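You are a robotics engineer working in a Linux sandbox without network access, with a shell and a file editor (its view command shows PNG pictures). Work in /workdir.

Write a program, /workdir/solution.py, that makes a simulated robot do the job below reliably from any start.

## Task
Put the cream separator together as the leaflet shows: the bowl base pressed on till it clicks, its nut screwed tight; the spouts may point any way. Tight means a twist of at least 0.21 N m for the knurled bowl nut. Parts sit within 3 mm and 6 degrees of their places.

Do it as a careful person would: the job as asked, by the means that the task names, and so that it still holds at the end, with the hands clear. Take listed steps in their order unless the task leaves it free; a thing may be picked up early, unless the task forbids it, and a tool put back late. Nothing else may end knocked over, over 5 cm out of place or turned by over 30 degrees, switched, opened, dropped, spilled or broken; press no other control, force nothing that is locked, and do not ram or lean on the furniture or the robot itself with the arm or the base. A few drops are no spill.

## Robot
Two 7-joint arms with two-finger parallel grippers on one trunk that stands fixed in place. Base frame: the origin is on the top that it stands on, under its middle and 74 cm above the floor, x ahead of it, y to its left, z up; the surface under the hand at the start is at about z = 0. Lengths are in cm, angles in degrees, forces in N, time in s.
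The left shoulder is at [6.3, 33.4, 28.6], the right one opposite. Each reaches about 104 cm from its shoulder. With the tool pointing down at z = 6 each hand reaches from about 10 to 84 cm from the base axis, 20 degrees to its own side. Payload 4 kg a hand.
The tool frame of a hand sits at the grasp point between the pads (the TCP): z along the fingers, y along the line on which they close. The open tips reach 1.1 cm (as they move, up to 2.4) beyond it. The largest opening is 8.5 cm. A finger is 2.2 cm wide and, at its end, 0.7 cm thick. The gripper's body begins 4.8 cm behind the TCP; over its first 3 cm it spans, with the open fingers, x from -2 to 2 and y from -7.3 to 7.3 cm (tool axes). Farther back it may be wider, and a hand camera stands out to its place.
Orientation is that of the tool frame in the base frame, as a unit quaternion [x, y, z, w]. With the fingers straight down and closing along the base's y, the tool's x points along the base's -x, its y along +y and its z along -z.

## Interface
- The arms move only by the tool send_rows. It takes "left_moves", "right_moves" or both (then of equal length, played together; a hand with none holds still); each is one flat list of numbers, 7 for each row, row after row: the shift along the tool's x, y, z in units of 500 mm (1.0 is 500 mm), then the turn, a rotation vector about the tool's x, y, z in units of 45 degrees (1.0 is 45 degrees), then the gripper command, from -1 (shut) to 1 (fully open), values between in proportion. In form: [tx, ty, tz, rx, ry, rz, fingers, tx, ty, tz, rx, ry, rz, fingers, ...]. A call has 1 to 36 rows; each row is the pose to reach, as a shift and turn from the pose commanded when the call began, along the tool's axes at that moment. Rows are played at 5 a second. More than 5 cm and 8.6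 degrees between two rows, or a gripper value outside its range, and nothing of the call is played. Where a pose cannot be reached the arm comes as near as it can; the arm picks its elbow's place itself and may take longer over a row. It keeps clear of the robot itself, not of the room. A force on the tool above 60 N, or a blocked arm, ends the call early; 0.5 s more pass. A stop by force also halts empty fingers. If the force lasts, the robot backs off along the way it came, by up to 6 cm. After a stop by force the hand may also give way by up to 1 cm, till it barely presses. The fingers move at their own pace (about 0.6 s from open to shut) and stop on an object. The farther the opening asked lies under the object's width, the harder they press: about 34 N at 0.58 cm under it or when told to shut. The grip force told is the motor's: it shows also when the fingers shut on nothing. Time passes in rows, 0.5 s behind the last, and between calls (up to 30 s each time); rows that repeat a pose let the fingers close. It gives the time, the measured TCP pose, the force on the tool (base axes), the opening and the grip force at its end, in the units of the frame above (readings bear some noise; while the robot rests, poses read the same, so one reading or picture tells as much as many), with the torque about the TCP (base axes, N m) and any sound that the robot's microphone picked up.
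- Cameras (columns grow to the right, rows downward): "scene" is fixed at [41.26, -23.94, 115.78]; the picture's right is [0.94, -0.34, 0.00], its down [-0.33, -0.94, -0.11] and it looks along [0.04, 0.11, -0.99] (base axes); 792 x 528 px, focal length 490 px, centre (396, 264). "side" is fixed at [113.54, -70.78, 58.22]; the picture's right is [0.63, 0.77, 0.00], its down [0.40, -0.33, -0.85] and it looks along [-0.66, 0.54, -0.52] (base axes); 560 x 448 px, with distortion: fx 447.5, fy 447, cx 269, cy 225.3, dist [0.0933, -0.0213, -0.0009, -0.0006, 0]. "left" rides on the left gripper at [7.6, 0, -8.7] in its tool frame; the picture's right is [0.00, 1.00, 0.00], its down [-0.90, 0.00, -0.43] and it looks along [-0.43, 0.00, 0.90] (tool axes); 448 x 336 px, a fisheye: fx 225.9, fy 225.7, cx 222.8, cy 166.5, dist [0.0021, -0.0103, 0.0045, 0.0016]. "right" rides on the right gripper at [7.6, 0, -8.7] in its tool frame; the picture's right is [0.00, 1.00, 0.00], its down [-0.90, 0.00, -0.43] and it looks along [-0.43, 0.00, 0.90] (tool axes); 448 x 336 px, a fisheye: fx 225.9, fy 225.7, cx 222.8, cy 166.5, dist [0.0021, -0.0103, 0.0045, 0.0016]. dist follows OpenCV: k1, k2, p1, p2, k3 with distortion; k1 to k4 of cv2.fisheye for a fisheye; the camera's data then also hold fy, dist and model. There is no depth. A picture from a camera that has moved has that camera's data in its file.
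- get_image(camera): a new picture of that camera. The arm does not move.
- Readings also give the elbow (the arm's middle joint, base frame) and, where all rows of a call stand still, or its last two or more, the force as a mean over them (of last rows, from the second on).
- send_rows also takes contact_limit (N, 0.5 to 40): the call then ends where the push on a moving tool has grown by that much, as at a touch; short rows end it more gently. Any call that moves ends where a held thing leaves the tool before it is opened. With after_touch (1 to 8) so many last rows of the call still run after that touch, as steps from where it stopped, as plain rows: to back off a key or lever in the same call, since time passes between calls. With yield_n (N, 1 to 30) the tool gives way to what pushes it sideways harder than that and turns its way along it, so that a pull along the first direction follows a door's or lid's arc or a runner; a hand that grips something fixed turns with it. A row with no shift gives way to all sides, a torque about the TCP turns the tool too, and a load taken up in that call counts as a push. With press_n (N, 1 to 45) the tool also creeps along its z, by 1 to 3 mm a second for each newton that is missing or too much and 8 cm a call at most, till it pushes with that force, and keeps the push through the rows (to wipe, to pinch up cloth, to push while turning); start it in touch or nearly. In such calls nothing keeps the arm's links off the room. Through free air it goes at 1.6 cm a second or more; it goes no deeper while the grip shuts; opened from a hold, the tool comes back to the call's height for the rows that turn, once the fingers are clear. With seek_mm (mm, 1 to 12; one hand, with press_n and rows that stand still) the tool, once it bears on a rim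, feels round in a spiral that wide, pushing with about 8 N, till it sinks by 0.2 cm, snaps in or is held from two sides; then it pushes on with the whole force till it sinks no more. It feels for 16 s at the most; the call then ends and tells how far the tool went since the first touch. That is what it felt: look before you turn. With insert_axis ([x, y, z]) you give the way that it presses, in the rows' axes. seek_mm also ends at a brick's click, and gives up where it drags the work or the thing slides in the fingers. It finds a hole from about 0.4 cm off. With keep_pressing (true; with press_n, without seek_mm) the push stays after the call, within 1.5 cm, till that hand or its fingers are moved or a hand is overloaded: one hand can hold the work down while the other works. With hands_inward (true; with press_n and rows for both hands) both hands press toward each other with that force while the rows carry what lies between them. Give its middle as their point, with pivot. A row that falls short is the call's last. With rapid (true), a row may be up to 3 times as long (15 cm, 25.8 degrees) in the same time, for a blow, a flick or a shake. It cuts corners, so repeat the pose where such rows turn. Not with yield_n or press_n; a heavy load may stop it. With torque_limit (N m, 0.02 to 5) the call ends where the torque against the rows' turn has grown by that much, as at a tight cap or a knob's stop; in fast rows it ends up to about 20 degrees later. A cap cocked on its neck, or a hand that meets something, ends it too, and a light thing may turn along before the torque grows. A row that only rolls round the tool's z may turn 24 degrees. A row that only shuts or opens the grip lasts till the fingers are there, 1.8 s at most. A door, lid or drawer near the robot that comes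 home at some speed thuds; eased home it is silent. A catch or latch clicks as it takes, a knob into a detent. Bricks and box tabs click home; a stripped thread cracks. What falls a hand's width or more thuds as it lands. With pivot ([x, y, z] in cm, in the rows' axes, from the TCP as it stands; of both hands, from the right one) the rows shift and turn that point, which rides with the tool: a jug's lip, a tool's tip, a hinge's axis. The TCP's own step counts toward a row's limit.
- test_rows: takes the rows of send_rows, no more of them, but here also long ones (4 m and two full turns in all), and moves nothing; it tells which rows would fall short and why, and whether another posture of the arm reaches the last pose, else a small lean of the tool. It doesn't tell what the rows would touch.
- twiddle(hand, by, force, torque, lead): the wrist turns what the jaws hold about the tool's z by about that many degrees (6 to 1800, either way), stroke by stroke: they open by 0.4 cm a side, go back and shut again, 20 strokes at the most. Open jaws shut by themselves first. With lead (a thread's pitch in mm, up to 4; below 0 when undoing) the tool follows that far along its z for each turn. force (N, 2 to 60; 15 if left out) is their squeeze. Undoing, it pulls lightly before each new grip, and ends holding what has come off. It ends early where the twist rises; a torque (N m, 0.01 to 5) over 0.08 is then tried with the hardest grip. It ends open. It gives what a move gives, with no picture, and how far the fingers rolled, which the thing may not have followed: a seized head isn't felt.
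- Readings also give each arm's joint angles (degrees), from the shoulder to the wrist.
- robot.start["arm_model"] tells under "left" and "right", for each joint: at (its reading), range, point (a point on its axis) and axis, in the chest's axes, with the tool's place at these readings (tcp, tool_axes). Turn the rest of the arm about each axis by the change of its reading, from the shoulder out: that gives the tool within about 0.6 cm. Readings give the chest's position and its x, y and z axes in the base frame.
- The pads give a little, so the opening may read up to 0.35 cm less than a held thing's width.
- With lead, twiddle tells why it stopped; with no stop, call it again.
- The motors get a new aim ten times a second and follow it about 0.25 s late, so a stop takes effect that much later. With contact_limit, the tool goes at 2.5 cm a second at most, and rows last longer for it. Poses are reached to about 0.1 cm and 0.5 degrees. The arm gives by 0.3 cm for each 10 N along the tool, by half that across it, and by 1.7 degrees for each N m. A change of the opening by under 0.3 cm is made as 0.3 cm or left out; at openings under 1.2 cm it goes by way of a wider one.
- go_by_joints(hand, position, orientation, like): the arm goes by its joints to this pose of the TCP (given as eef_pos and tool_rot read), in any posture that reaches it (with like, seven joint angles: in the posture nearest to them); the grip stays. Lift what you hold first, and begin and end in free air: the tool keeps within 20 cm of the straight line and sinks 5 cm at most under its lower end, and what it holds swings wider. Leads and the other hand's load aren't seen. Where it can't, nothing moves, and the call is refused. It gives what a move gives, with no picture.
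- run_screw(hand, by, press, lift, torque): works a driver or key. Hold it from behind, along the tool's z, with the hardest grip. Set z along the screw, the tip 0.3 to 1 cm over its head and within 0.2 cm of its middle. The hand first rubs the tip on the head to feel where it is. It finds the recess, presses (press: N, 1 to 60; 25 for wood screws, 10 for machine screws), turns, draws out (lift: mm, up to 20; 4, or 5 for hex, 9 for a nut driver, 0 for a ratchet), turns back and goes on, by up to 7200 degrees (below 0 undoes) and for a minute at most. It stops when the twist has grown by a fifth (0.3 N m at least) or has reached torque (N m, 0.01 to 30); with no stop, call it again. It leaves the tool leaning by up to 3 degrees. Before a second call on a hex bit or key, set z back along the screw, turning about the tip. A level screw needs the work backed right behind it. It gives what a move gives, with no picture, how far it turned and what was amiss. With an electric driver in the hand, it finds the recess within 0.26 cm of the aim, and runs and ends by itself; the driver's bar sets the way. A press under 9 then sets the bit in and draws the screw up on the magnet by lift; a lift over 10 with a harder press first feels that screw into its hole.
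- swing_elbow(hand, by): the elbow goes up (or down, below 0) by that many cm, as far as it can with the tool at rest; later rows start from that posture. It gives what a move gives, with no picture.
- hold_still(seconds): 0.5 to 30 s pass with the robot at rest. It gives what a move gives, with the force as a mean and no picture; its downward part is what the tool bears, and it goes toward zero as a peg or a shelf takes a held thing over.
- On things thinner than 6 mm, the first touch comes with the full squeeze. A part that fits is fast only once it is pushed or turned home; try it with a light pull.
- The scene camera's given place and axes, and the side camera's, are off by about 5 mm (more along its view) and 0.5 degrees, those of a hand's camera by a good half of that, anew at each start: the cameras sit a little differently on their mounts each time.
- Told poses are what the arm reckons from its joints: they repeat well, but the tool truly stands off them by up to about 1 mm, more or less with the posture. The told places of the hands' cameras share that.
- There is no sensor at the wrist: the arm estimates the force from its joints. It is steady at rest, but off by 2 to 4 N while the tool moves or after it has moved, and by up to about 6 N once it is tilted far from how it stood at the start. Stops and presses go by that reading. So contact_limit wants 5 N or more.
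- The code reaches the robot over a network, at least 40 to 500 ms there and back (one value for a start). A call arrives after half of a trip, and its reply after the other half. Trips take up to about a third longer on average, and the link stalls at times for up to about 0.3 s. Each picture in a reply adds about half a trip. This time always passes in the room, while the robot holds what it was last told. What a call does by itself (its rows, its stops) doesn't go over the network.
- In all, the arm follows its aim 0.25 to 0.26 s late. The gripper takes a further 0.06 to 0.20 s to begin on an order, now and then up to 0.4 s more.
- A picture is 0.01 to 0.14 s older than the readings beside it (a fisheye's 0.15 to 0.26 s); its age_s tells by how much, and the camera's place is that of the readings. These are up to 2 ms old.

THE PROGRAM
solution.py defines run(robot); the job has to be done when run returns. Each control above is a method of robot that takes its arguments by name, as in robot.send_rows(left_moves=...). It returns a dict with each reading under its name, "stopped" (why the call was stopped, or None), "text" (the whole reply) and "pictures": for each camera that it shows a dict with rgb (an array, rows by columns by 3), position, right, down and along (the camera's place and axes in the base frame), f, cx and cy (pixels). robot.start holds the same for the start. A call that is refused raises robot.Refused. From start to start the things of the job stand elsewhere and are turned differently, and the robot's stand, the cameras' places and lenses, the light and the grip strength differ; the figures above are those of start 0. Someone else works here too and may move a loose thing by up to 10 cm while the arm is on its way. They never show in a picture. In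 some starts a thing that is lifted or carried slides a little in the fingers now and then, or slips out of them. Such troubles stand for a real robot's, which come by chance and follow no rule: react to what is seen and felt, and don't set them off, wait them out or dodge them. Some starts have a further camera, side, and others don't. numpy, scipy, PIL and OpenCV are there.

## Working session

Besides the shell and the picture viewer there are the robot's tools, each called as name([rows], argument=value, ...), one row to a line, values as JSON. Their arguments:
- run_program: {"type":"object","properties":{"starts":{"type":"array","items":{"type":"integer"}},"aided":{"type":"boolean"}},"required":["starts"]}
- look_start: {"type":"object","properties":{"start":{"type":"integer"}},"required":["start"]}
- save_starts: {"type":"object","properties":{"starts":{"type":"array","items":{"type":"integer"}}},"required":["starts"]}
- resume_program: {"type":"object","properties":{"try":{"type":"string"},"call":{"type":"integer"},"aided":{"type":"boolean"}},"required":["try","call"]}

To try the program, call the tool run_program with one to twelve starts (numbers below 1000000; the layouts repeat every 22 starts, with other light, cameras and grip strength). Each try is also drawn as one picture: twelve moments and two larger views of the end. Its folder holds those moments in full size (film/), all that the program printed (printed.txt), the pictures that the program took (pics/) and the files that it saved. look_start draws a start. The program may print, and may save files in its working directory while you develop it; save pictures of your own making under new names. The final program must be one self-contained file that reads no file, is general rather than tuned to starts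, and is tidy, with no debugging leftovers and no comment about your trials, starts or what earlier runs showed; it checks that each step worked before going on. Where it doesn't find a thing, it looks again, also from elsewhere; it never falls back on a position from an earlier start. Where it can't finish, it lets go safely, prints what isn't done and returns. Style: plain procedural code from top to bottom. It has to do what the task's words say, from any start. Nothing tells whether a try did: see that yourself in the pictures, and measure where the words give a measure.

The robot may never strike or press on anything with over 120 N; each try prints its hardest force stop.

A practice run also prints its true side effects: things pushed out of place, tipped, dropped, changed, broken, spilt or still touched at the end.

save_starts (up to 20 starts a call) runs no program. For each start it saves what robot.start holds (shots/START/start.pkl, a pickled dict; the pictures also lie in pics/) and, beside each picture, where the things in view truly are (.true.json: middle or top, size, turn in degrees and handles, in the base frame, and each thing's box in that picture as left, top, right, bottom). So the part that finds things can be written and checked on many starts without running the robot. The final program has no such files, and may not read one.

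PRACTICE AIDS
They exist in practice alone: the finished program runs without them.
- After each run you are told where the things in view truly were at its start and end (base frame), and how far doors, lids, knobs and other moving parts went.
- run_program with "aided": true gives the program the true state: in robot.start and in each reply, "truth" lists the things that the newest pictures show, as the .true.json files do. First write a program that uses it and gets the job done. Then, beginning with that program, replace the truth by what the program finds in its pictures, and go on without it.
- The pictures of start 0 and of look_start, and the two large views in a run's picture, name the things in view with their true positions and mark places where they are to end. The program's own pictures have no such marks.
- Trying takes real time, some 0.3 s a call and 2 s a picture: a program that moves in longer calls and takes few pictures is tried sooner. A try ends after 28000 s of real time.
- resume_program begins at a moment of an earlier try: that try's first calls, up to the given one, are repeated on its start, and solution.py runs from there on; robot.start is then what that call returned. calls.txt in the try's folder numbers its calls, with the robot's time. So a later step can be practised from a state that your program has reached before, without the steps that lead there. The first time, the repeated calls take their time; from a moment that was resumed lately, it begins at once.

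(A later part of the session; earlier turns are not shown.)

```bash
cd /workdir; cat dev/p3_motion.py dev/p4_finding.py
```

```text
# ------------------------------------------------------------------ moving the arms
# A stance is the TCP's x, y, z, then the bearing of the camera's side of the hand, the lean
# of the fingers toward that side and their roll across it.

def stance(position, yaw, lean=0.0, roll=0.0):
    return np.array([*position, yaw, lean, roll], float)


def raised(pose, by):
    return pose + (0, 0, by, 0, 0, 0)


def at_height(pose, z):
    return raised(pose, z - pose[2])


def tool_axes(pose):
    level = np.column_stack([heading(pose[3]), heading(pose[3] - 90), -UP])
    return level @ turn_by([0, pose[4], 0]) @ turn_by([pose[5], 0, 0])


def shoulder_of(job, hand):
    return np.add(job["arms"][hand]["point"][1], job["reading"]["chest position"])


def outward(job, hand, position):
    return bearing(position[:3] - shoulder_of(job, hand))


def gap_of(job, hand):
    return job["reading"][hand + "_finger_gap"]


def measured(job, hand):
    """The hand's stance as read, its bearing counted the way that the wrist is wound."""
    reading = job["reading"]
    position = np.array(reading[hand + "_eef_pos"], float)
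    axes = Rotation.from_quat(reading[hand + "_tool_rot"]).as_matrix()
    yaw, lean, roll = Rotation.from_matrix(axes * (1, -1, -1)).as_euler("ZYX", degrees=True)
    wrist = reading[hand + "_joint angles"][6] * (1 if hand == "right" else -1)
    yaw += 360 * round((outward(job, hand, position) + wrist - yaw) / 360)
    return stance(position, yaw, -lean, roll)


def wrist_offset(job, hand, pose):
    """From the shoulder to the wrist at this stance, and how far that can be at most."""
    arm = job["arms"][hand]
    shoulder, elbow, wrist = (np.array(arm["point"][k]) for k in (1, 3, 5))
    point = pose[:3] - tool_axes(pose)[:, 2] * np.linalg.norm(wrist - arm["tcp"])
    return (point - shoulder_of(job, hand),
            np.linalg.norm(elbow - shoulder) + np.linalg.norm(wrist - elbow) - 1.5)


def reach_margin(job, hand, pose):
    """How far (cm) the wrist is from the inner and outer ends of the arm's reach."""
    offset, full = wrist_offset(job, hand, pose)
    other = shoulder_of(job, HANDS[hand == "left"])
    apart = min(np.hypot(*(point - other)[:2]) for point in (pose[:3], offset + shoulder_of(job, hand)))
    twist = 140 - abs(pose[3] - bearing(offset))
    span = np.linalg.norm(offset)
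    return min(full - span, span - 24, np.hypot(*offset[:2]) - 21, apart - 25, twist / 4)


def within_reach(job, hand, pose):
    """The stance, shifted level as far as the arm's reach makes it necessary."""
    offset, full = wrist_offset(job, hand, pose)
    radius = np.hypot(*offset[:2])
    allowed = np.clip(radius, 21, np.sqrt(max(full ** 2 - offset[2] ** 2, 25 ** 2)))
    return pose + (*(offset[:2] * (allowed / radius - 1)), 0, 0, 0, 0)


def note(job, reading):
    job["reading"] = reading
    return reading["stopped"]


def rows_from(start, poses, gap):
    axes = tool_axes(start)
    grip = float(np.clip(2 * gap / FULL_OPENING - 1, -1, 1))
    rows = []
    for pose in poses:
        turn = Rotation.from_matrix(axes.T @ tool_axes(pose)).as_rotvec(degrees=True)
        rows += [*((pose[:3] - start[:3]) @ axes / 50), *(turn / 45), grip]
    return [float(number) for number in rows]


def path_between(start, end, step):
    """Stances from start to end, at most step cm apart, easing in and out."""
    turn = np.abs(end[3:] - start[3:]).sum()
    length = max(np.linalg.norm(end[:3] - start[:3]) / step, turn / 8)
    if length < .01:
        return []
    if length <= 2:
        paces = np.ones(int(np.ceil(length)))
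    else:
        paces = np.r_[.5, np.ones(int(np.ceil(length - 1))), .5]
    return [start + (end - start) * share for share in np.cumsum(paces) / paces.sum()]


def move(job, hand, *waypoints, step=4.0, rest=0, **options):
    """Move through the waypoints. Gives why the hand stopped short, or None."""
    poses, last = [], job["aim"][hand]
    for waypoint in waypoints:
        poses += path_between(last, waypoint, step)
        last = waypoint
    poses += [last] * max(rest, not poses)
    while poses:
        start = job["aim"][hand]
        count = min(36, len(poses))
        while abs(poses[count - 1][3] - start[3]) > 160:
            count -= 1
        rows = rows_from(start, poses[:count], job["opening"][hand])
        stopped = note(job, job["robot"].send_rows(**{hand + "_moves": rows}, **options))
        end, poses, now = poses[count - 1], poses[count:], measured(job, hand)
        miss = np.abs(now - end)
        if not stopped and "out of reach" in job["reading"]["text"] and miss[:3].max() > .25:
            stopped = "fell short"
        if stopped or "press_n" in options or miss[:3].max() > .8 or miss[3:].max() > 3:
            plumb = np.abs(end - start)[[0, 1, 3, 4, 5]].max() < .01 and "seek_mm" not in options
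            job["aim"][hand] = at_height(end, now[2]) if plumb and miss[:2].max() < .5 else now
            return stopped or (None if "press_n" in options else "fell short")
        if "contact_limit" in options or np.linalg.norm((end - start)[:3]) < 2:
            job["aim"][hand] = end
        else:
            job["aim"][hand] = end + (now - end) * np.where(miss > (.15, .15, .15, .6, .6, .6), 1, .25)
    return None


def lower(job, hand, z, step=.5, limit=7):
    """Go straight down to this height unless something is in the way. Tells if it got there."""
    for _ in range(4):
        before = job["aim"][hand][2]
        stopped = move(job, hand, at_height(job["aim"][hand], z), step=step, contact_limit=limit)
        if not stopped:
            return True
        if before - job["aim"][hand][2] < .12 or "left the tool" in stopped or stopped == "fell short":
            break
        step = min(step, .15)
    return False


def set_opening(job, hand, gap):
    job["opening"][hand] = gap
    return move(job, hand, rest=2)


def take_view(job, camera):
    return view_from(job, camera, job["robot"].get_image(camera=camera)["pictures"][camera])


def view_from(job, camera, picture):
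    if camera not in job["balance"]:
        job["balance"][camera] = white_balance(picture["rgb"])
    mount = job["mount"].get(camera, np.zeros(6))
    if camera not in HANDS:
        return make_view(picture, job["balance"][camera], mount)
    now = measured(job, camera)
    return make_view(picture, job["balance"][camera], mount, (now[:3], tool_axes(now)),
                     gap_of(job, camera))


# ------------------------------------------------------------------ keeping clear of things

def distance_table(kind):
    """Distance to the part over radius 0..20 and height -15..40, 10 cells to the cm."""
    shape = SHAPES[kind]
    if "distance" not in shape:
        mask = np.ones((550, 200), np.uint8)
        cv2.fillPoly(mask, [np.round((np.array(shape["outline"]) + (0, 15)) * 10).astype(np.int32)], 0)
        shape["distance"] = ndimage.distance_transform_edt(mask) / 10
    return shape["distance"]


def clearance(points, solids):
    least = 10.0
    for kind, (foot, axis) in solids:
        height = (points - foot) @ axis
        radius = np.sqrt(np.maximum(((points - foot) ** 2).sum(-1) - height ** 2, 0))
        cells = np.clip(height * 10 + 150.5, 0, 549), np.clip(radius * 10 + .5, 0, 199)
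        least = min(least, distance_table(kind)[cells[0].astype(int), cells[1].astype(int)].min())
    return least


def hand_points(pose, gap):
    """Points on the gripper, its camera and the wrist at this stance."""
    boxes = [*gripper_boxes(gap), ((3, -2.5, -12), (10, 2.5, -6.5))]
    points = [box_points(low, high, 1.5) for low, high in boxes]
    points += [circle(4.8, z, 14) for z in np.arange(-34, -7, 2.0)]
    return pose[:3] + np.vstack(points) @ tool_axes(pose).T


def solids_of(thing):
    solids = [(thing["kind"], thing["pose"])]
    if "pipe" in thing:
        way = heading(thing["pipe"])
        solids.append(("pipe", (thing["pose"][0] + 5.4 * way + PIPE_HEIGHT[thing["kind"]] * UP, way)))
    return solids


def obstacles(job, but=None):
    things = [thing for thing in job["stack"] + job["loose"] if thing is not but]
    posts = [np.zeros(3)] + [shoulder_of(job, hand) * (1, 1, 0) for hand in HANDS]
    return [solid for thing in things for solid in solids_of(thing)] + [("post", (p, UP)) for p in posts]


def safe_lift(job, cloud, start, end, but=None, margin=1.5):
    """How far these points, given at start, must rise to pass level to end over everything."""
    shares = np.linspace(0, 1, int(np.linalg.norm((end - start)[:2]) / 2) + 2)
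    swept = []
    local = (cloud - start[:3]) @ tool_axes(start)
    for share in shares:
        pose = at_height(start + (end - start) * share, start[2])
        swept.append(pose[:3] + local @ tool_axes(pose).T)
    swept = np.vstack(swept)
    lift = -100.0
    for kind, (foot, axis) in obstacles(job, but):
        if kind == "post":
            continue
        radius, height = size_of(kind)
        if axis[2] > .9:
            rims = [(foot, r, foot[2] + z) for r, z in SHAPES[kind]["outline"]]
        else:
            rims = [(foot + axis * z, radius, foot[2] + axis[2] * z + radius) for z in (0, height / 2, height)]
        for centre, radius, top in rims:
            near = np.hypot(*(swept - centre)[:, :2].T) < radius + margin
            if near.any():
                lift = max(lift, top + margin - swept[near, 2].min())
    return lift


def go_empty(job, hand, target, rest=1):
    """Bring the empty hand to the target, up and over whatever stands between."""
    start = job["aim"][hand]
    cloud = hand_points(start, max(gap_of(job, hand), job["opening"][hand]))[::3]
    level = start[2] + safe_lift(job, cloud, start, target)
    first, second = at_height(start, max(start[2], level)), at_height(target, max(target[2], level))
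    return move(job, hand, *(within_reach(job, hand, pose) for pose in (first, second, target)), rest=rest)


# ------------------------------------------------------------------ finding things

def around(point, radius):
    x, y = round(float(point[0])), round(float(point[1]))
    return x - radius, x + radius, y - radius, y + radius


def park(job, hand):
    """Take the hand up and out to its own side, where it is in nobody's way."""
    side = 1 if hand == "left" else -1
    home = stance(shoulder_of(job, hand) * (1, 1, 0) + 46 * heading(32 * side) + 39 * UP, 32 * side)
    for _ in range(3):
        start = job["aim"][hand]
        if np.linalg.norm(start - home) < 3:
            return True
        clear = at_height(start, max(start[2], stack_top(job) + 4))
        move(job, hand, *(within_reach(job, hand, pose)
                          for pose in (clear, at_height(start, max(start[2], 36)))), home)
    return False


def unwind(job, hand):
    """Put the arm into its plain posture, elbow up, with the hand staying where it is."""
    pose, side = job["aim"][hand], 1 if hand == "right" else -1
    offset, full = wrist_offset(job, hand, pose)
    bend = 2 * np.degrees(np.arccos(min(np.linalg.norm(offset) / (full + 1.5), 1)))
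    pitch = angle_between(unit(offset), UP) - bend / 2
    like = [side * bearing(offset), pitch, 0, bend, 0, 180 - pitch - bend, side * (pose[3] - bearing(offset))]
    try:
        note(job, job["robot"].go_by_joints(
            hand=hand, position=pose[:3].tolist(), like=[float(angle) for angle in like],
            orientation=Rotation.from_matrix(tool_axes(pose)).as_quat().tolist()))
    except job["robot"].Refused as e:
        log('refused', e)
        return
    job["aim"][hand] = measured(job, hand)


def take_turn(job, hand):
    """Let this hand work, once the other is out of the way and its own arm is not wound up."""
    parked = park(job, HANDS[hand == "left"])
    job["hand"] = hand
    if abs(job["reading"][hand + "_joint angles"][2]) > 90:
        park(job, hand)
        unwind(job, hand)
    return parked


def find_housing(views):
    found = [result for view in views for result in find_standing(view, "housing", WHOLE_TABLE, 0)]
    pose, match = max(found, key=lambda result: result[1], default=(None, 0))
    return pose[0] if match > .5 else None


def seen_edges(view, kind, pose):
    points, tangents = visible_edges(view, kind, pose)
    frame = frame_of(pose[1])
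    pixels, normals = pixels_and_normals(view, pose[0] + points @ frame.T, tangents @ frame.T)
    offsets, weights = nearest_edges(view, pixels, normals, 1.5)
    return points, pixels + offsets[:, None] * normals, normals, weights


def calibrate(job, hand, housing):
    """Learn how the hand's camera sits and where the spindle is, from views round the housing."""
    views, edges = [], []
    for turn, z, back in ((0, 25, 5), (-90, 17, 5), (-100, 13, 0), (0, 12, 0), (100, 13, 0),
                          (90, 17, 5)):
        yaw = outward(job, hand, housing) + turn
        target = stance(housing + z * UP - back * heading(yaw), yaw)
        if reach_margin(job, hand, target) < 0:
            target = stance(housing + z * UP, yaw)
        go_empty(job, hand, target)
        view = take_view(job, hand)
        for rough, _ in find_standing(view, "housing", around(housing, 5), 0, count=1):
            pose, match = search_pose(view, "housing", rough, [(.4, .2)] * 2 + [(.9, .3)] + [(0, 1)] * 3,
                                      (1, 1, 1, 2, 2, 0), pivot=6)
            if match > .5:
                views.append(view)
                edges.append(seen_edges(view, "housing", pose))
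                housing = rough[0] if len(views) == 1 else housing
    if len(views) < 4:
        return []

    def misfit(x):
        errors = [x[:6] / .35]
        for view, (points, pixels, normals, weights) in zip(views, edges):
            remount(view, x[:6])
            errors.append(((project(view, points + (*x[6:], 0)) - pixels) * normals).sum(1) * weights)
        return np.concatenate(errors)

    best = least_squares(misfit, np.r_[np.zeros(6), housing[:2]], loss="cauchy", f_scale=.6).x
    misfit(best)
    job["mount"][hand], job["centre"][hand] = best[:6], np.r_[best[6:], 0]
    return views


def pipe_bearing(views, kind, pose):
    """Which way a spout's pipe points."""
    angles, scores = np.arange(-180, 180, 4), 0
    colour = SHAPES[kind]["paint"][0][2]
    for view in views:
        spots = np.array([[pose[0] + radius * heading(angle) + PIPE_HEIGHT[kind] * UP
                           for radius in (8.5, 9.5, 10.5, 11.3)] for angle in angles])
        scores = scores + sample(colour_map(view, colour), project(view, spots)).mean(1)
    return float(angles[np.argmax(ndimage.gaussian_filter1d(scores, 1, mode="wrap"))])


def shown(view, kind, pose, others=()):
    """Whether enough of the part would be in this picture to judge it."""
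    radius, height = SHAPES[kind]["rings"][0]
    spots = pose[0] + circle(radius + .1, height + .1, 16) @ frame_of(pose[1]).T
    return in_sight(view, spots, others).mean() > .7


def survey(job, views, kinds):
    """List the loose parts of these kinds that the views agree on, the likeliest first."""
    stack = [solid for thing in job["stack"] for solid in solids_of(thing)]
    area = around(job["stack"][0]["pose"][0], 65)
    guesses = []
    for kind in dict.fromkeys(kinds):
        level, places = RACK_HEIGHT.get(kind, 0), []
        for view in views:
            for pose, match in find_standing(view, kind, area, level, count=kinds.count(kind) + 3):
                if match > .4 and all(np.linalg.norm(pose[0] - other[0]) > 1.2 for other in places):
                    places.append(pose)
        for pose in places:
            matches = [match_of(view, kind, fit_pose(view, kind, pose, (1, 1, 0, 0, 0, 0)), stack)
                       for view in views if shown(view, kind, pose, stack)]
            best = sorted(matches)[::-1][:3]
            guesses.append({"kind": kind, "pose": pose, "match": sum(best) / (len(best) + .3)})
    found = []
    for guess in sorted(guesses, key=lambda guess: -guess["match"] - .012 * size_of(guess["kind"])[0]):
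        kind, foot = guess["kind"], guess["pose"][0]
        free = all(np.hypot(*(foot - other["pose"][0])[:2])
                   > .8 * (size_of(kind)[0] + size_of(other["kind"])[0])
                   for other in found + job["stack"][:1])
        wanted = sum(other["kind"] == kind for other in found) < kinds.count(kind)
        if free and wanted and guess["match"] > .35:
            if kind in PIPE_HEIGHT:
                guess["pipe"] = pipe_bearing(views, kind, guess["pose"])
            found.append(guess)
    job["loose"] = found
```

```bash
cd /workdir; cat dev/p5_job.py dev/instr.py dev/e3.py dev/build.sh
```

```text
# ------------------------------------------------------------------ taking and placing parts
# A hold is a part's pose in the tool's frame.

def hold_of(pose, part):
    axes = tool_axes(pose)
    return (part[0] - pose[:3]) @ axes, part[1] @ axes


def part_at(pose, hold):
    axes = tool_axes(pose)
    return pose[:3] + axes @ hold[0], axes @ hold[1]


def stance_for(hold, foot, yaw):
    """The stance that stands the held part upright with its foot here."""
    x, y, z = -hold[1]
    pose = stance(foot, yaw, -np.degrees(np.arctan2(x, np.hypot(y, z))), np.degrees(np.arctan2(y, z)))
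    pose[:3] -= tool_axes(pose) @ hold[0]
    return pose


def seat_of(job, kind):
    laid = sum(thing["kind"] == kind for thing in job["stack"])
    return PARTS[kind]["seat"] + laid * DISC_PITCH


def stack_top(job):
    return max(thing["pose"][0][2] + size_of(thing["kind"])[1] for thing in job["stack"])


def grasp_stance(kind, foot, yaw, lean, side):
    """Where the hand takes a part that stands here; side tells which wall of a wide part."""
    part = PARTS[kind]
    tips = foot + part["tips"] * UP + part.get("wall", 0) * heading(yaw + 90 * side)
    pose = stance(tips + 1.1 * np.sin(np.radians(lean)) * (UP - heading(yaw) * .5), yaw, lean)
    pose[:3] -= tool_axes(pose)[:, 2] * fingertip(part["width"])
    return pose


def opening_for(kind):
    return PARTS[kind]["width"] + (1.2 if kind == "disc" else 1.6)


def plan_grasp(job, thing, hands):
    """The best way to take this part to the separator, as (score, hand, yaw, lean, side)."""
    kind, foot = thing["kind"], thing["pose"][0]
    solids, plans = obstacles(job, thing) + solids_of(thing)[1:], []
    for hand in hands:
        above = job["centre"][hand] + (stack_top(job) + 1.5) * UP
        for lean in (0, 8, -8, 14, -14, 20, -20, -26):
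            for turn in range(-90, 91, 15):
                for side in (1, -1) if "wall" in PARTS[kind] else (0,):
                    yaw = outward(job, hand, foot) + turn
                    grasp = grasp_stance(kind, foot, yaw, lean, side)
                    over = grasp_stance(kind, above, outward(job, hand, above), lean, side)
                    reach = min(reach_margin(job, hand, pose) for pose in (grasp, raised(grasp, 10), over))
                    if reach > 0:
                        room = min(clearance(hand_points(raised(grasp, up), opening_for(kind)), solids)
                                   for up in (0, 4))
                        score = (3 * min(room, 1.5) + .3 * min(reach, 3) - .12 * abs(lean) - abs(turn) / 120
                                 + .5 * (hand == job["hand"]))
                        plans.append((score, hand, yaw, lean, side))
            if plans and max(plans)[0] > 4.5:
                break
    return max(plans, default=None)


def plan_placing(job, hand, thing, hold):
    """The hand's bearing at the separator: outward, unless a pipe should point elsewhere."""
    centre = job["centre"][hand]
    ahead = outward(job, hand, centre)
    if "pipe" not in thing:
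        return ahead
    later = [other["pose"][0] for other in job["loose"] if other is not thing]
    scores = {}
    for turn in range(-120, 121, 10):
        over = stance_for(hold, centre + (stack_top(job) + 1.5) * UP, ahead + turn)
        end = centre + 11 * heading(thing["pipe"] + ahead + turn - job["aim"][hand][3])
        room = min([np.hypot(*(end - foot)[:2]) for foot in later] + [15])
        scores[ahead + turn] = room + 5 * min(reach_margin(job, hand, over), 1) - abs(turn) / 40
    return max(scores, key=scores.get)


def spot(job, view, thing, radius):
    """Look for the part within radius of where it was, and note where it is."""
    kind, foot = thing["kind"], thing["pose"][0]
    twins = [other["pose"][0] for other in job["loose"] if other is not thing and other["kind"] == kind]
    pose = fit_pose(view, kind, thing["pose"], (1, 1, 0, 0, 0, 0))
    found = [(pose, match_of(view, kind, pose))]
    if found[0][1] < .75:
        found += find_standing(view, kind, around(foot, radius + 9), foot[2], .2, 6)
    log('spot', kind, foot, [(p[0], round(m, 2)) for p, m in found[:3]])
    found = [(pose, match) for pose, match in found
             if match > .5 and np.linalg.norm(pose[0] - foot) < radius
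             and np.hypot(*(pose[0] - job["stack"][0]["pose"][0])[:2]) > 7 + size_of(kind)[0] / 2
             and all(np.linalg.norm(pose[0] - twin) > 3 for twin in twins)]
    if found:
        thing["pose"], thing["match"] = max(found, key=lambda result: result[1])
        if kind in PIPE_HEIGHT:
            thing["pipe"] = pipe_bearing([view], kind, thing["pose"])
    return bool(found)


def pick_up(job, thing):
    """Take the part. Gives the hold, or None."""
    kind = thing["kind"]
    _, hand, yaw, lean, side = plan_grasp(job, thing, list(job["centre"]))
    log('plan', kind, hand, yaw, lean, side)
    take_turn(job, hand)
    job["opening"][hand] = opening_for(kind)
    grasp = grasp_stance(kind, thing["pose"][0], yaw, lean, side)
    over = thing["pose"][0][2] + size_of(kind)[1] + 3.2
    first = at_height(grasp, max(over + 3, 12))
    if thing.pop("dropped", False):
        job["opening"][hand] = FULL_OPENING
        first = at_height(grasp_stance(kind, thing["pose"][0] - 4 * heading(yaw), yaw, lean, side), 20)
    go_empty(job, hand, first)
    job["opening"][hand] = opening_for(kind)
    if not spot(job, take_view(job, hand), thing, 11):
        return None
    _, hand, yaw, lean, side = plan_grasp(job, thing, [hand])
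    grasp = grasp_stance(kind, thing["pose"][0], yaw, lean, side)
    go_empty(job, hand, at_height(grasp, over))
    if not spot(job, take_view(job, hand), thing, 3):
        return None
    grasp = grasp_stance(kind, thing["pose"][0], yaw, lean, side)
    move(job, hand, at_height(grasp, over))
    if not lower(job, hand, grasp[2]):
        return None
    set_opening(job, hand, 0)
    view = take_view(job, hand)
    pose = fit_pose(view, kind, thing["pose"], (1, 1, 0, 0, 0, 0))
    log('gripped', kind, thing['pose'][0], pose[0], match_of(view, kind, pose))
    return hold_of(measured(job, hand), pose)


def check_hold(job, hand, kind, hold):
    """Look how the part lies in the fingers now, as it may have slid. Gives the hold and its match."""
    view, now, part = take_view(job, hand), measured(job, hand), PARTS[kind]
    axes, expected = tool_axes(now), part_at(now, hold)
    freedom = (1, .2, 1, 3 if "wall" in part else 1, 8, 0)
    pivot = min(part["tips"] + 1, size_of(kind)[1]) if kind != "disc" else .2
    pose = fit_pose(view, kind, expected, freedom, axes, pivot)
    match = match_of(view, kind, pose)
    if match < .8:
        slack = np.clip(size_of(kind)[1] - part["tips"], 1, 3.6)
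        middle = moved(expected, np.array([0, 0, slack / 2 - .3, 0, 0, 0]), axes, pivot)
        spans = [(.9, .1), (0, 1), (slack / 2 + .4, .15), (0, 1), (21, 3), (0, 1)]
        other, other_match = search_pose(view, kind, middle, spans, freedom, axes, pivot)
        if other_match > match + .03:
            pose, match = other, other_match
    log('hold', kind, hold, hold_of(now, pose), match)
    shift = (pose[0] - expected[0]) @ axes
    if match < .45 or (np.abs(shift) < (.13, .1, .25)).all() and angle_between(pose[1], expected[1]) < 1.8:
        return hold, match
    return hold_of(now, pose), match


def holding(job, hand, kind):
    return gap_of(job, hand) > .55 * PARTS[kind]["width"]


def put_on(job, hand, thing, hold):
    kind, centre = thing["kind"], job["centre"][hand]
    job['hold'] = hold
    seat, entry = seat_of(job, kind), PARTS[kind]["entry"]
    yaw = plan_placing(job, hand, thing, hold)
    turn = yaw - job["aim"][hand][3]
    hover = stance_for(hold, centre + (stack_top(job) + 1.5) * UP, yaw)
    level = max(hover[2], hover[2] - stack_top(job) + 11)
    start = job["aim"][hand]
    if (move(job, hand, raised(start, 2.5), step=1)
            or move(job, hand, at_height(start, level), at_height(hover, level), hover, rest=1)):
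        log('LOST', kind, part_at(measured(job, hand), hold))
        thing["pose"] = (np.r_[part_at(measured(job, hand), hold)[0][:2], thing["pose"][0][2]], UP)
        thing["dropped"] = True
        drop_study(job, hand, thing)
        return False
    seen, match = check_hold(job, hand, kind, hold)
    if seen[0][2] - hold[0][2] > .6 and match > .7: hold = seen
    hover = stance_for(hold, centre + (stack_top(job) + .8) * UP, yaw)
    move(job, hand, hover, step=.5)
    offset = hover[2] - stack_top(job) - .8
    lowest = max(seat - .4, 10.6 if kind == "disc" else 0)
    for z, step in ((entry + .3, .5), (entry - .8, .15), (seat + .8, .5), (lowest, .15)):
        z = offset + max(z, lowest)
        if z < job["aim"][hand][2] and not lower(job, hand, z, step=step):
            break
    log('down', kind, part_at(measured(job, hand), hold), 'seat', seat)
    if kind == "base":
        move(job, hand, rest=15, press_n=30)
        log('pressed', kind, part_at(measured(job, hand), hold), 'seat', seat)
    check_hold(job, hand, kind, hold)
    if kind == "nut":
        tighten(job, hand)
    set_opening(job, hand, 1.3 if "wall" in PARTS[kind] else opening_for(kind))
    job["loose"] = [other for other in job["loose"] if other is not thing]
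    thing["pose"] = (centre + seat * UP, UP)
    if "pipe" in thing:
        thing["pipe"] += turn
    job["stack"].append(thing)
    job['hold'] = None
    move(job, hand, at_height(job["aim"][hand], stack_top(job) + 3.5), step=2, rest=1)
    view = take_view(job, hand)
    pose, match = search_pose(view, kind, thing["pose"], [(.2, .1), (.2, .1), (1.5, .15), (0, 1), (0, 1), (0, 1)], (.3, .3, 1, 2, 2, 0), others=[solid for other in job["stack"][:-1] for solid in solids_of(other)])
    log('placed', kind, pose[0] - centre, pose[1], match)
    return True


def tighten(job, hand):
    for _ in range(5):
        note(job, job["robot"].twiddle(hand=hand, by=1800, force=15, torque=.3, lead=2))
        log({k: v for k, v in job['reading'].items() if not k.startswith(('left', 'right', 'chest', 'text'))})
        job["aim"][hand] = measured(job, hand)
        take_view(job, hand)
        extra = [l for l in job['reading']['text'].split('\n') if not l.startswith(('left_','right_','time_s','chest','fingers rolled','strokes'))]
        if job['reading']['stopped'] or extra: break


import pickle, time, copy
np.set_printoptions(suppress=True, precision=2, linewidth=220)
LOG = open("log.txt", "a")
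def log(*a): print(*a, file=LOG, flush=True)
DEV = dict(n=0, tag='')
_note = note
def note(job, r):
    DEV['n']+=1
    s=_note(job, r)
    h=job.get('hand') or 'right'
    extra=[l for l in r['text'].split('\n') if not l.startswith(('left_','right_','time_s','chest','left joints','right joints'))]
    extra=[e.replace("the force on the tool changed by as much as was asked; the commanded pose now lies on the row's line, as far along as the tool got",'touch') for e in extra]
    log('  #%d t=%.1f %s'%(DEV['n'],r['time_s'],h[0]), measured(job,h),'F',r[h+'_force'],'T',r[h+'_wrist_torque'],'gap',r[h+'_finger_gap'],r[h+'_gripper_force'],'J',np.round(r[h+'_joint angles']).astype(int),extra or '')
    return s
def take_view(job, camera):
    r = job["robot"].get_image(camera=camera); DEV['n']+=1
    v = view_from(job, camera, r["pictures"][camera]); DEV['truth']=r.get('truth')
    pickle.dump(dict(pic=r['pictures'][camera],tool=v['tool'],gap=gap_of(job,camera) if camera in HANDS else None,balance=job['balance'][camera],mount=job['mount'].get(camera,np.zeros(6)),truth=r.get('truth'),stack=job['stack'],loose=job['loose'],centre=job['centre'],hold=job.get('hold')),open('v%03d_%s_%s.pkl'%(DEV['n'],camera,DEV['tag'].replace(' ','')),'wb'))
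    if r.get('truth') and camera in HANDS and v['tool'] is not None and job['opening'][camera]<.1:
        t,R=v['tool']
        near=min(r['truth'],key=lambda x:np.linalg.norm(np.array(x['centre'])-t))
        log('   truth in tool',near['name'],(np.array(near['centre'])-t)@R,'tilt',near['tilt'],near['centre'])
    return v
def checkpoint(job):
    pickle.dump({k:v for k,v in job.items() if k!='robot'},open('job%03d.pkl'%DEV['n'],'wb'))
    log('== checkpoint',DEV['n'],[t['kind'] for t in job['stack']][-1:])

def truth_now(job, r=None):
    r = r or job['robot'].get_image(camera='scene')
    return r.get('truth') or []
def drop_study(job, hand, thing):
    """dev: pictures of a dropped part from several sides"""
    foot = thing['pose'][0] * (1, 1, 0)
    job['opening'][hand] = FULL_OPENING
    DEV['tag'] = 'drop' + thing['kind']
    for turn in (0, 70, -70):
        yaw = outward(job, hand, foot) + turn
        go_empty(job, hand, stance(foot + 17 * UP - 5 * heading(yaw), yaw))
        v = take_view(job, hand)
        found = [r for level in (0, .8, 2.62, 1.4) for r in find_standing(v, thing['kind'], around(foot, 20), level, .2, 4)]
        twins = [o['pose'][0] for o in job['loose'] if o is not thing and o['kind'] == thing['kind']]
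        found = sorted([r for r in found if all(np.hypot(*(r[0][0] - t)[:2]) > 3 for t in twins) and np.hypot(*(r[0][0] - job['stack'][0]['pose'][0])[:2]) > 8], key=lambda r: -r[1])
        log('drop view', [(p[0], round(m, 2)) for p, m in found[:3]])
        if found and found[0][1] > thing.get('best', 0):
            thing['best'] = found[0][1]; thing['pose'] = found[0][0]
    for t in DEV.get('truth') or []:
        if np.hypot(*(np.array(t['centre']) - foot)[:2]) < 20: log('   near', t['name'], t['centre'], t['tilt'], t['yaw'], t['foot_top_z'])
    thing.pop('best', 0)
    DEV['tag'] = thing['kind']
RESUME = None
def run(robot):
    try: main(robot)
    except Exception:
        import traceback; log(traceback.format_exc())
    print('\n' * 3 + 'done')
def main(robot):
    if RESUME:
        job = pickle.load(open('/workdir/runs/%s/job%03d.pkl'%RESUME,'rb')); job['robot']=robot; DEV['n']=RESUME[1]
        job['aim']={h:measured(job,h) for h in HANDS}
    else:
        job = dict(robot=robot, reading=robot.start, arms=robot.start['arm_model'], balance={}, mount={}, centre={}, stack=[], loose=[], hand=None)
        job['aim'] = {h: measured(job, h) for h in HANDS}
        job['opening'] = {h: FULL_OPENING for h in HANDS}
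        first = {c: view_from(job, c, robot.start['pictures'][c]) for c in robot.start['pictures']}
        housing = find_housing(first.values()); log(housing)
        job['stack'].append(dict(kind='housing', pose=(housing, UP)))
        views = []
        for hand in HANDS:
            park(job, hand)
        views.append(take_view(job, 'scene'))
        for hand in HANDS:
            DEV['tag']='cal'
            if reach_margin(job, hand, stance(housing + 22 * UP, outward(job, hand, housing))) > 0:
                take_turn(job, hand)
                if calibrate(job, hand, housing):
                    log(job['mount'], job['centre'])
                    remount(first[hand], job['mount'][hand]); views.append(first[hand])
                    DEV['tag']='survey'
                    for turn in (40, -40):
                        go_empty(job, hand, stance(housing + 34 * UP - 8 * heading(outward(job, hand, housing)), outward(job, hand, housing) + turn, 12))
                        views.append(take_view(job, hand))
        t=time.time(); survey(job, views[::-1], ORDER); log('survey', time.time()-t)
        for t in job['loose']: log(t)
    for kind in ['base','hood','nut','skim spout','cream spout','float chamber','float','tank','tap plug']:
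        checkpoint(job)
        DEV['tag']=kind
        thing = min((t for t in job['loose'] if t['kind']==kind), key=lambda t: np.linalg.norm(t['pose'][0]-job['stack'][0]['pose'][0]))
        for attempt in range(5):
            hold = pick_up(job, thing)
            if hold is None:
                log('no hold')
                if attempt >= 2: return
                h = job['hand']; move(job, h, raised(job['aim'][h], 8))
                drop_study(job, h, thing)
                continue
            if put_on(job, job['hand'], thing, hold): break
        if len(job['stack'])>STOP: break
    park(job, job['hand'])
    take_view(job, 'scene')
    checkpoint(job)
STOP=19
#!/bin/sh
cd /workdir; cat dev/p[0-9]_*.py dev/instr.py dev/$1 > solution.py; python3 -c "import ast;ast.parse(open('/workdir/solution.py').read())"
```

```bash
cd /workdir; cat dev/devlib.py; cat dev/e4.py; cat tmp/lg.sh; cat tmp/mont.py; ls runs | tr '\n' ' '; ls start0/pics; ls shots | tr '\n' ' '; df -h . | tail -1
```

```text
import sys,pickle,glob,os,time
sys.path.insert(0,'/workdir/tmp')
_src=''.join(open('/workdir/dev/'+f).read() for f in sorted(os.listdir('/workdir/dev')) if f[0]=='p' and f[1].isdigit() and f.endswith('.py'))
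exec(compile(_src,'parts','exec'))
from mont import mont
np.set_printoptions(suppress=True, precision=2, linewidth=220)
def load(f,mount=None):
    d=pickle.load(open(f,'rb'))
    v=make_view(d['pic'],d['balance'],d['mount'] if mount is None else mount,d['tool'],d['gap'])
    v['d']=d
    return v
def draw(v,things,k=3,crop=None,others=()):
    im=cv2.resize(v['d']['pic']['rgb'][...,::-1],None,fx=k,fy=k,interpolation=cv2.INTER_CUBIC)
    cols=[(0,255,0),(255,0,255),(0,255,255),(255,255,0)]
    for n,(kind,pose) in enumerate(things):
        pts,_=visible_edges(v,kind,pose,others)
        if len(pts)==0: continue
        for p in project(v,pose[0]+pts@frame_of(pose[1]).T):
            cv2.circle(im,(int((p[0]+.5)*k*4-2),int((p[1]+.5)*k*4-2)),4,cols[n%4],-1,cv2.LINE_AA,2)
    if crop is not None:
        c=((project(v,crop[0])+.5)*k).astype(int); r=int(crop[1]*k)
        im=np.pad(im,((r,r),(r,r),(0,0)))[max(c[1],0):c[1]+2*r,max(c[0],0):c[0]+2*r]
    return im

NAMES={'distributor':'bowl distributor','disc':'bowl disc','necked disc':'necked disc','hood':'bowl hood','skim spout':'skim milk spout','cream spout':'cream spout','float chamber':'float chamber','float':'milk float','tank':'milk tank','tap plug':'tap plug'}
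KINDS={k.replace(' ',''):k for k in PARTS}
def true_entry(d,kind,near):
    ts=[t for t in (d['truth'] or []) if t['name']==NAMES.get(kind)]
    return min(ts,key=lambda t:np.linalg.norm(np.array(t['centre'])-near),default=None)
NAMES={'distributor':'bowl distributor','disc':'bowl disc','necked disc':'necked disc','hood':'bowl hood','skim spout':'skim milk spout','cream spout':'cream spout','float chamber':'float chamber','float':'milk float','tank':'milk tank','tap plug':'tap plug'}
def run(robot):
    try: main(robot)
    except Exception:
        import traceback; log(traceback.format_exc())
def main(robot):
    job = dict(robot=robot, reading=robot.start, arms=robot.start['arm_model'], balance={}, mount={}, centre={}, stack=[], loose=[], hand=None, try_test=False)
    job['aim'] = {h: measured(job, h) for h in HANDS}
    job['opening'] = {h: FULL_OPENING for h in HANDS}
    first = {c: view_from(job, c, robot.start['pictures'][c]) for c in robot.start['pictures']}
    housing = find_housing(first.values()); log(housing)
    rng = np.random.default_rng(int(abs(job['aim']['left'][0]) * 100))
    job['stack'].append(dict(kind='housing', pose=(housing, UP)))
    views = []
    for hand in HANDS:
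        park(job, hand)
    views.append(take_view(job, 'scene'))
    for hand in HANDS:
        DEV['tag']='cal'
        if reach_margin(job, hand, stance(housing + 32 * UP, outward(job, hand, housing))) > 0:
            take_turn(job, hand)
            if calibrate(job, hand, housing):
                remount(first[hand], job['mount'][hand]); views.append(first[hand])
                DEV['tag']='survey'
                for turn in (40, -40):
                    go_empty(job, hand, stance(housing + 34 * UP - 8 * heading(outward(job, hand, housing)), outward(job, hand, housing) + turn, 12))
                    views.append(take_view(job, hand))
    survey(job, views[::-1], ORDER)
    log('survey', len(job['loose']))
    for thing in sorted(job['loose'], key=lambda t: ORDER.index(t['kind'])):
        kind = thing['kind']; DEV['tag'] = kind
        if plan_grasp(job, thing, list(job['centre'])) is None: log('NOPLAN', thing); continue
        hold = pick_up(job, thing)
        hand = job['hand']
        if hold is None:
            move(job, hand, raised(job['aim'][hand], 8))
            continue
        origin = thing['pose'][0].copy()
        start = job['aim'][hand]
        up = rng.uniform(4, 14)
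        real = move(job, hand, raised(start, 2.5), step=1) or move(job, hand, raised(start, up))
        if not real:
            job['opening'][hand] = max(gap_of(job, hand) + .45, 1.25)
            move(job, hand, raised(start, up + 3), step=.75, rest=1)
        job['opening'][hand] = FULL_OPENING
        DEV['tag'] = 'drop' + kind
        yaw = outward(job, hand, origin)
        n0 = DEV['n']
        seen = {}
        for a in (180, 60, -60):
            go_empty(job, hand, stance(origin * (1, 1, 0) + 20 * UP - 3 * heading(yaw) + 8 * heading(yaw + a), yaw))
            v = take_view(job, hand)
            for t in DEV['truth'] or []: seen[(t['name'], tuple(t['centre']))] = t
        twins = [o['pose'][0] for o in job['loose'] if o is not thing and o['kind'] == kind]
        cands = [t for t in seen.values() if t['name'] == NAMES.get(kind) and all(np.hypot(*(np.array(t['centre']) - w)[:2]) > 1.2 for w in twins)]
        t = min(cands, key=lambda t: np.linalg.norm(np.array(t['centre']) - origin), default=None)
        if t:
            log('DROP', n0, kind, 'real' if real else '', 'h %.0f' % up, 'moved', np.array(t['centre'])[:2] - origin[:2], 'tilt', t['tilt'], t['foot_top_z'], t['centre'], t['yaw'])
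            if 'spout' not in kind: thing['pose'] = (np.array([*t['centre'][:2], t['foot_top_z'][0]]), UP)
        else:
            found = find_standing(v, kind, around(origin, 20), 0, .2, 4)
            log('DROP', n0, kind, 'real' if real else '', 'h %.0f' % up, 'no truth', [(p[0] - origin, round(m, 2)) for p, m in found[:1]])
            if found and found[0][1] > .6: thing['pose'] = found[0][0]
    park(job, job['hand'])
    take_view(job, 'scene')
#!/bin/sh
# compact log view
grep -v "^TEST\|^{'" | sed "s/array//g; s/ T \[[^]]*\]//; s/  */ /g; s/stopped in row \([0-9]*\) ([a-z]* hand): /row\1 /; s/; the commanded pose is now the measured one//" | cut -c1-${1:-190}
import sys,pickle,cv2,numpy as np,glob
def mont(ims,cols,k=1):
    ims=[cv2.resize(i,None,fx=k,fy=k,interpolation=cv2.INTER_CUBIC) if k!=1 else i for i in ims]
    h=max(i.shape[0] for i in ims); w=max(i.shape[1] for i in ims)
    ims=[np.pad(i,((0,h-i.shape[0]),(0,w-i.shape[1]),(0,0))) for i in ims]
    while len(ims)%cols: ims.append(np.zeros_like(ims[0]))
    return np.vstack([np.hstack(ims[i:i+cols]) for i in range(0,len(ims),cols)])
if __name__=='__main__':
    out,cols,k=sys.argv[1],int(sys.argv[2]),float(sys.argv[3])
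    ims=[]
    for f in sys.argv[4:]:
        if f.endswith('.pkl'): im=pickle.load(open(f,'rb'))['pic']['rgb'][...,::-1].copy()
        else: im=cv2.imread(f)
        cv2.putText(im,f.split('/')[-1][:-4],(4,14),0,.45,(0,255,255),1)
        ims.append(im)
    cv2.imwrite(out,mont(ims,cols,k))
003_start3 004_start3 005_start3 006_start1 006_start3 007_start3 008_start3 009_start3 010_start3 011_start3 012_start0 012_start2 012_start4 013_start1 013_start11 013_start12 013_start15 013_start2 013_start5 014_start10 014_start13 014_start21 014_start25 014_start4 014_start6 014_start7 014_start9 000_left.json
000_left.png
000_right.json
000_right.png
000_scene.json
000_scene.png
000_side.json
000_side.png
0 1 10 11 12 13 14 15 16 17 18 19 2 20 21 22 23 24 25 26 27 28 29 3 30 31 32 33 34 35 36 37 38 39 4 5 6 7 8 9 /dev/vda        252G  3.0G   79G   4% /
```

View /workdir/start0/pics/000_scene.png

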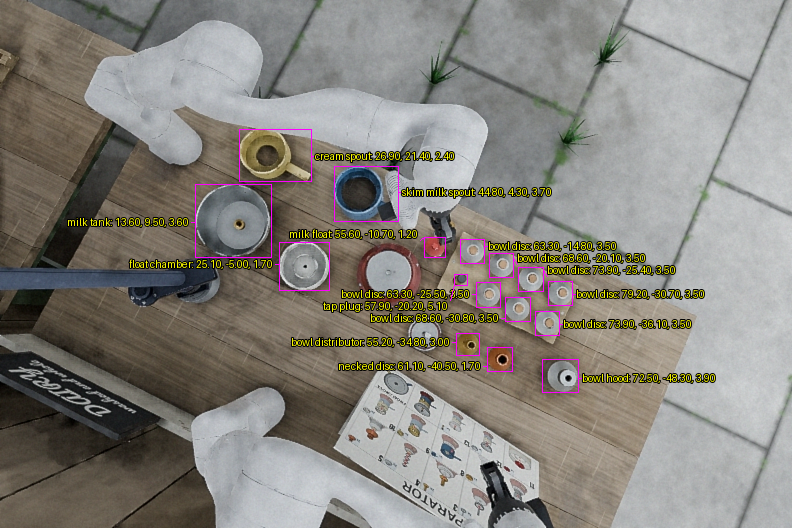

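View /workdir/start0/pics/000_side.png

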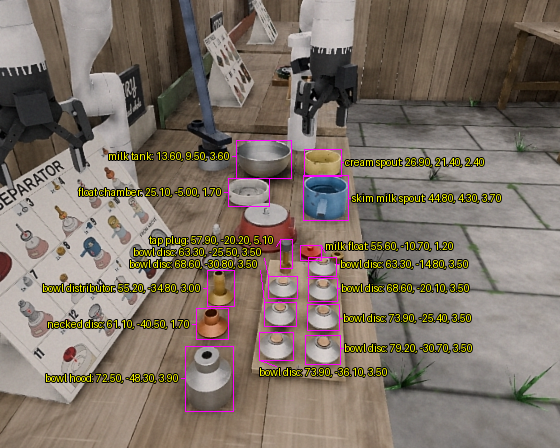

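```bash
cd /workdir; grep -l "left the tool" runs/*/log.txt; for f in $(grep -l "left the tool" runs/*/log.txt); do echo == $f; grep -B4 -A1 "left the tool" $f | grep -v truth | tmp/lg.sh 230; done | head -80
```

```text
runs/013_start2/log.txt
== runs/013_start2/log.txt
 #44 t=102.5 r [ 20.44 -30.35 7.35 12.43 -20.18 -0.24] F [1.3, 1.4, -1.2] gap 1.37 30.1 J [-121 -52 -99 140 -45 61 71] 
gripped base [ 19.37 -30.58 0. ] [ 19.37 -30.66 0. ] 0.9025584927987873
 #46 t=104.2 r [ 20.39 -30.38 9.89 12.33 -19.95 -0.16] F [2.1, 0.2, -4.6] gap 1.37 29.9 J [-117 -49 -93 138 -40 64 68] 
 #47 t=105.4 r [ 20.39 -30.45 19.43 12.41 -19.6 -0.3 ] F [0.6, 2.3, -1.9] gap 0.0 23.2 J [-104 -41 -75 130 -24 79 59] ['row4 the held thing left the tool']
LOST base (([ 19.4 , -30.76, 12.07]), ([-0.01, -0. , 1. ]))
```

```bash
cd /workdir; for d in runs/012_* runs/013_* runs/011_* ; do echo $d $(grep -c '^gripped' $d/log.txt) $(grep -c '^LOST' $d/log.txt) $(grep '^LOST' $d/log.txt | cut -c1-30); done; for d in runs/014_*; do echo $d $(grep -c '^DROP' $d/log.txt) $(grep '^DROP' $d/log.txt | grep -c real); done; grep '^DROP' runs/014_*/log.txt | grep real
```

```text
runs/012_start0
runs/012_start2
runs/012_start4
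runs/013_start1 9 0
runs/013_start11 9 0
runs/013_start12 9 0
runs/013_start15 9 0
runs/013_start2 10 1 LOST base (array([ 19.4 , -30.
runs/013_start5 9 0
runs/011_start3
runs/014_start10 17 0
runs/014_start13 16 0
runs/014_start21 16 0
runs/014_start25 16 0
runs/014_start4 17 0
runs/014_start6 17 0
runs/014_start7 17 0
runs/014_start9 15 0grep: runs/012_start0/log.txt: No such file or directory
grep: runs/012_start0/log.txt: No such file or directory
grep: runs/012_start0/log.txt: No such file or directory
grep: runs/012_start2/log.txt: No such file or directory
grep: runs/012_start2/log.txt: No such file or directory
grep: runs/012_start2/log.txt: No such file or directory
grep: runs/012_start4/log.txt: No such file or directory
grep: runs/012_start4/log.txt: No such file or directory
grep: runs/012_start4/log.txt: No such file or directory
grep: runs/011_start3/log.txt: No such file or directory
grep: runs/011_start3/log.txt: No such file or directory
grep: runs/011_start3/log.txt: No such file or directory
```

```bash
cd /workdir; ls runs/012_start0 | head -8; for f in runs/0{05,06,07,08,09,10,11,12}_*/printed.txt; do n=$(grep -c "left the tool" $f); echo $f $n $(grep -c '^gripped' $f); done; for f in runs/012_*/printed.txt runs/011_*/printed.txt runs/010_*/printed.txt; do echo == $f; grep -B3 -A1 "left the tool" $f | grep -v truth | tmp/lg.sh 200; done | head -60
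```

```text
calls.txt
film
film.png
job037.pkl
job058.pkl
pics
printed.txt
solution.py
runs/005_start3/printed.txt 0 0
runs/006_start1/printed.txt 0 0
runs/006_start3/printed.txt 0 0
runs/007_start3/printed.txt 0 0
runs/008_start3/printed.txt 0 0
runs/009_start3/printed.txt 3 4
runs/010_start3/printed.txt 2 11
runs/011_start3/printed.txt 0 2
runs/012_start0/printed.txt 1 2
runs/012_start2/printed.txt 0 7
runs/012_start4/printed.txt 0 15
== runs/012_start0/printed.txt
gripped distributor [ 55.34 -34.78 0. ] [ 55.31 -34.76 0. ] 0.6963221683395794
 #68 t=130.9 r [ 55.37 -34.73 8.33 -1.37 0.23 -0.11] F [1.2, 0.5, -2.4] gap 1.97 33.7 
 #69 t=132.3 r [ 55.34 -34.8 21.01 -1.37 0.35 -0.11] F [-1.3, 0.4, -1.9] gap 0.0 26.3 ['row4 the held thing left the tool']
LOST distributor (([ 55.31, -34.82, 15.23]), ([-0., 0., 1.]))
== runs/012_start2/printed.txt
== runs/012_start4/printed.txt
== runs/011_start3/printed.txt
== runs/010_start3/printed.txt
 #45 t=81.6 r [32.27 5.52 7.89 56.21 -0.1 0.05] F [0.6, -0.2, 0.6] gap 1.4 33.7 
gripped base [32.31 5.51 0. ] [32.3 5.52 0. ] 0.9374723860082076
 #47 t=83.4 r [32.32 5.55 10.41 56.21 -0.1 0.05] F [1.1, 0.0, -4.5] gap 1.4 34.2 
 #48 t=85.2 r [34.42 9.09 19.84 56.21 -0.2 0.11] F [0.9, 0.3, 0.4] gap 0.0 24.1 ['row6 the held thing left the tool']
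LOST base (([34.43, 9.08, 11.95]), ([0., 0., 1.]))
--
 #230 t=349.1 r [ 33.7 -12.8 4.49 37.2 -0.25 -0.04] F [-1.3, 0.3, 1.2] gap 2.68 33.6 
gripped necked disc [ 33.69 -12.67 0. ] [ 33.8 -12.77 0. ] 0.7824231956153219
 #232 t=350.9 r [ 33.74 -12.79 6.96 37.3 -0.25 -0.04] F [0.4, -1.3, -0.9] gap 2.68 34.1 
 #233 t=352.9 r [34.6 -9.11 22.14 39.15 -0.4 -0.1 ] F [-0.7, -0.3, 0.3] gap 0.0 26.6 ['heard: thud', 'row7 the held thing left the tool']
LOST necked disc (([34.7 , -9.09, 17.65]), ([0., 0., 1.]))
```

```bash
cd /workdir; for s in 13 25 9 7; do echo == $s; grep -n "^spot\|^survey" runs/014_start$s/log.txt | grep -i "nut\|tank\|plug\|survey" | tmp/lg.sh 220; ls runs/014_start$s | grep "_nut\|_tank\|_tapplug\|survey" | tr '\n' ' '; done
```

```text
== 13
13:survey 18
205:spot nut [ 57.94 -34.39 0. ] [(([ 57.89, -34.37, 0. ]), 0.47), (([ 57.89, -34.37, 0. ]), 0.47), (([ 54.18, -52.93, 0. ]), 0.23)]
266:spot tank [27.41 3.37 0. ] [(([27.35, 3.45, 0. ]), 0.38), (([27.15, 3.71, 0. ]), 0.56), (([23.76, 6.49, 0. ]), 0.13)]
268:spot tank [27.15 3.71 0. ] [(([27.05, 3.63, 0. ]), 0.52), (([27.2 , 3.69, 0. ]), 0.57), (([28.83, -4.97, 0. ]), 0.21)]
283:spot tap plug [ 46.73 -45.34 1.4 ] [(([ 46.73, -45.31, 1.4 ]), 0.67), (([ 47.42, -45.36, 1.4 ]), 0.38), (([ 41.69, -51.92, 1.4 ]), 0.2)]
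285:spot tap plug [ 46.73 -45.31 1.4 ] [(([ 46.68, -45.33, 1.4 ]), 0.64), (([ 46.68, -45.33, 1.4 ]), 0.64), (([ 39.29, -45.17, 1.4 ]), 0.0)]
v018_right_survey.pkl v020_right_survey.pkl v211_right_nut.pkl v270_right_tank.pkl v272_right_tank.pkl v276_right_tank.pkl v287_right_tapplug.pkl v289_right_tapplug.pkl v293_right_tapplug.pkl == 25
22:survey 18
214:spot nut [59.08 13.32 0. ] [(([59. , 13.24, 0. ]), 0.55), (([59. , 13.24, 0. ]), 0.55), (([46.56, -2.72, 0. ]), 0.24)]
216:spot nut [59. 13.24 0. ] [(([59.03, 13.2 , 0. ]), 0.46), (([59.03, 13.2 , 0. ]), 0.46), (([68.21, 23.2 , 0. ]), 0.15)]
288:spot tank [26.27 54.14 0. ] [(([26.42, 54.46, 0. ]), 0.24), (([26.63, 55.18, 0. ]), 0.43), (([31.54, 35.81, 0. ]), 0.16)]
292:spot tap plug [46.77 4.91 1.4 ] [(([46.84, 4.78, 1.4 ]), 0.61), (([46.84, 4.78, 1.4 ]), 0.61), (([40.67, -3.09, 1.4 ]), 0.2)]
294:spot tap plug [46.84 4.78 1.4 ] [(([46.82, 4.73, 1.4 ]), 0.54), (([46.82, 4.73, 1.4 ]), 0.54), (([50.82, 3.78, 1.4 ]), 0.15)]
v018_left_survey.pkl v020_left_survey.pkl v035_right_survey.pkl v037_right_survey.pkl v228_left_nut.pkl v230_left_nut.pkl v301_left_tank.pkl v304_left_tapplug.pkl v306_left_tapplug.pkl v310_left_tapplug.pkl == 9
22:survey 18
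201:spot nut [58.01 -2.5 0. ] [(([58.01, -2.17, 0. ]), 0.56), (([58.01, -2.17, 0. ]), 0.56), (([ 48.72, -11.67, 0. ]), 0.27)]
203:spot nut [58.01 -2.17 0. ] [(([58.02, -2.19, 0. ]), 0.63), (([58.02, -2.19, 0. ]), 0.63), (([69.02, -8.12, 0. ]), 0.18)]
286:spot tank [14.26 7.04 0. ] [(([14.18, 6.96, 0. ]), 0.16), (([15.4 , 7.42, 0. ]), 0.63), (([28.28, -2.4 , 0. ]), 0.18)]
288:spot tank [15.4 7.42 0. ] [(([15.33, 7.41, 0. ]), 0.44), (([15.44, 7.73, 0. ]), 0.43), (([24.59, -2.89, 0. ]), 0.36)]
292:spot tap plug [ 57.18 -20.35 1.4 ] [(([ 57.01, -20.45, 1.4 ]), 0.13), (([ 58.38, -19.93, 1.4 ]), 0.39), (([ 64.08, -19.41, 1.4 ]), 0.31)]
v018_left_survey.pkl v020_left_survey.pkl v035_right_survey.pkl v037_right_survey.pkl v214_right_nut.pkl v216_right_nut.pkl v220_right_nut.pkl v299_right_tank.pkl v301_right_tank.pkl v304_right_tapplug.pkl v307_scene_tapplug.pkl == 7
13:survey 17
205:spot nut [ 58.69 -36.02 0. ] [(([ 58.72, -35.93, 0. ]), 0.82)]
207:spot nut [ 58.72 -35.93 0. ] [(([ 58.79, -35.88, 0. ]), 0.86)]
290:spot tap plug [ 46.4 -44.72 1.4 ] [(([ 46.54, -44.83, 1.4 ]), 0.23), (([ 46.77, -45.34, 1.4 ]), 0.68), (([ 51.77, -48.54, 1.4 ]), 0.45)]
292:spot tap plug [ 46.77 -45.34 1.4 ] [(([ 46.78, -45.33, 1.4 ]), 0.65), (([ 46.78, -45.33, 1.4 ]), 0.65), (([ 51.83, -48.96, 1.4 ]), 0.4)]
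v018_right_survey.pkl v020_right_survey.pkl v211_right_nut.pkl v213_right_nut.pkl v217_right_nut.pkl v296_right_tapplug.pkl v298_right_tapplug.pkl v302_right_tapplug.pkl 
```

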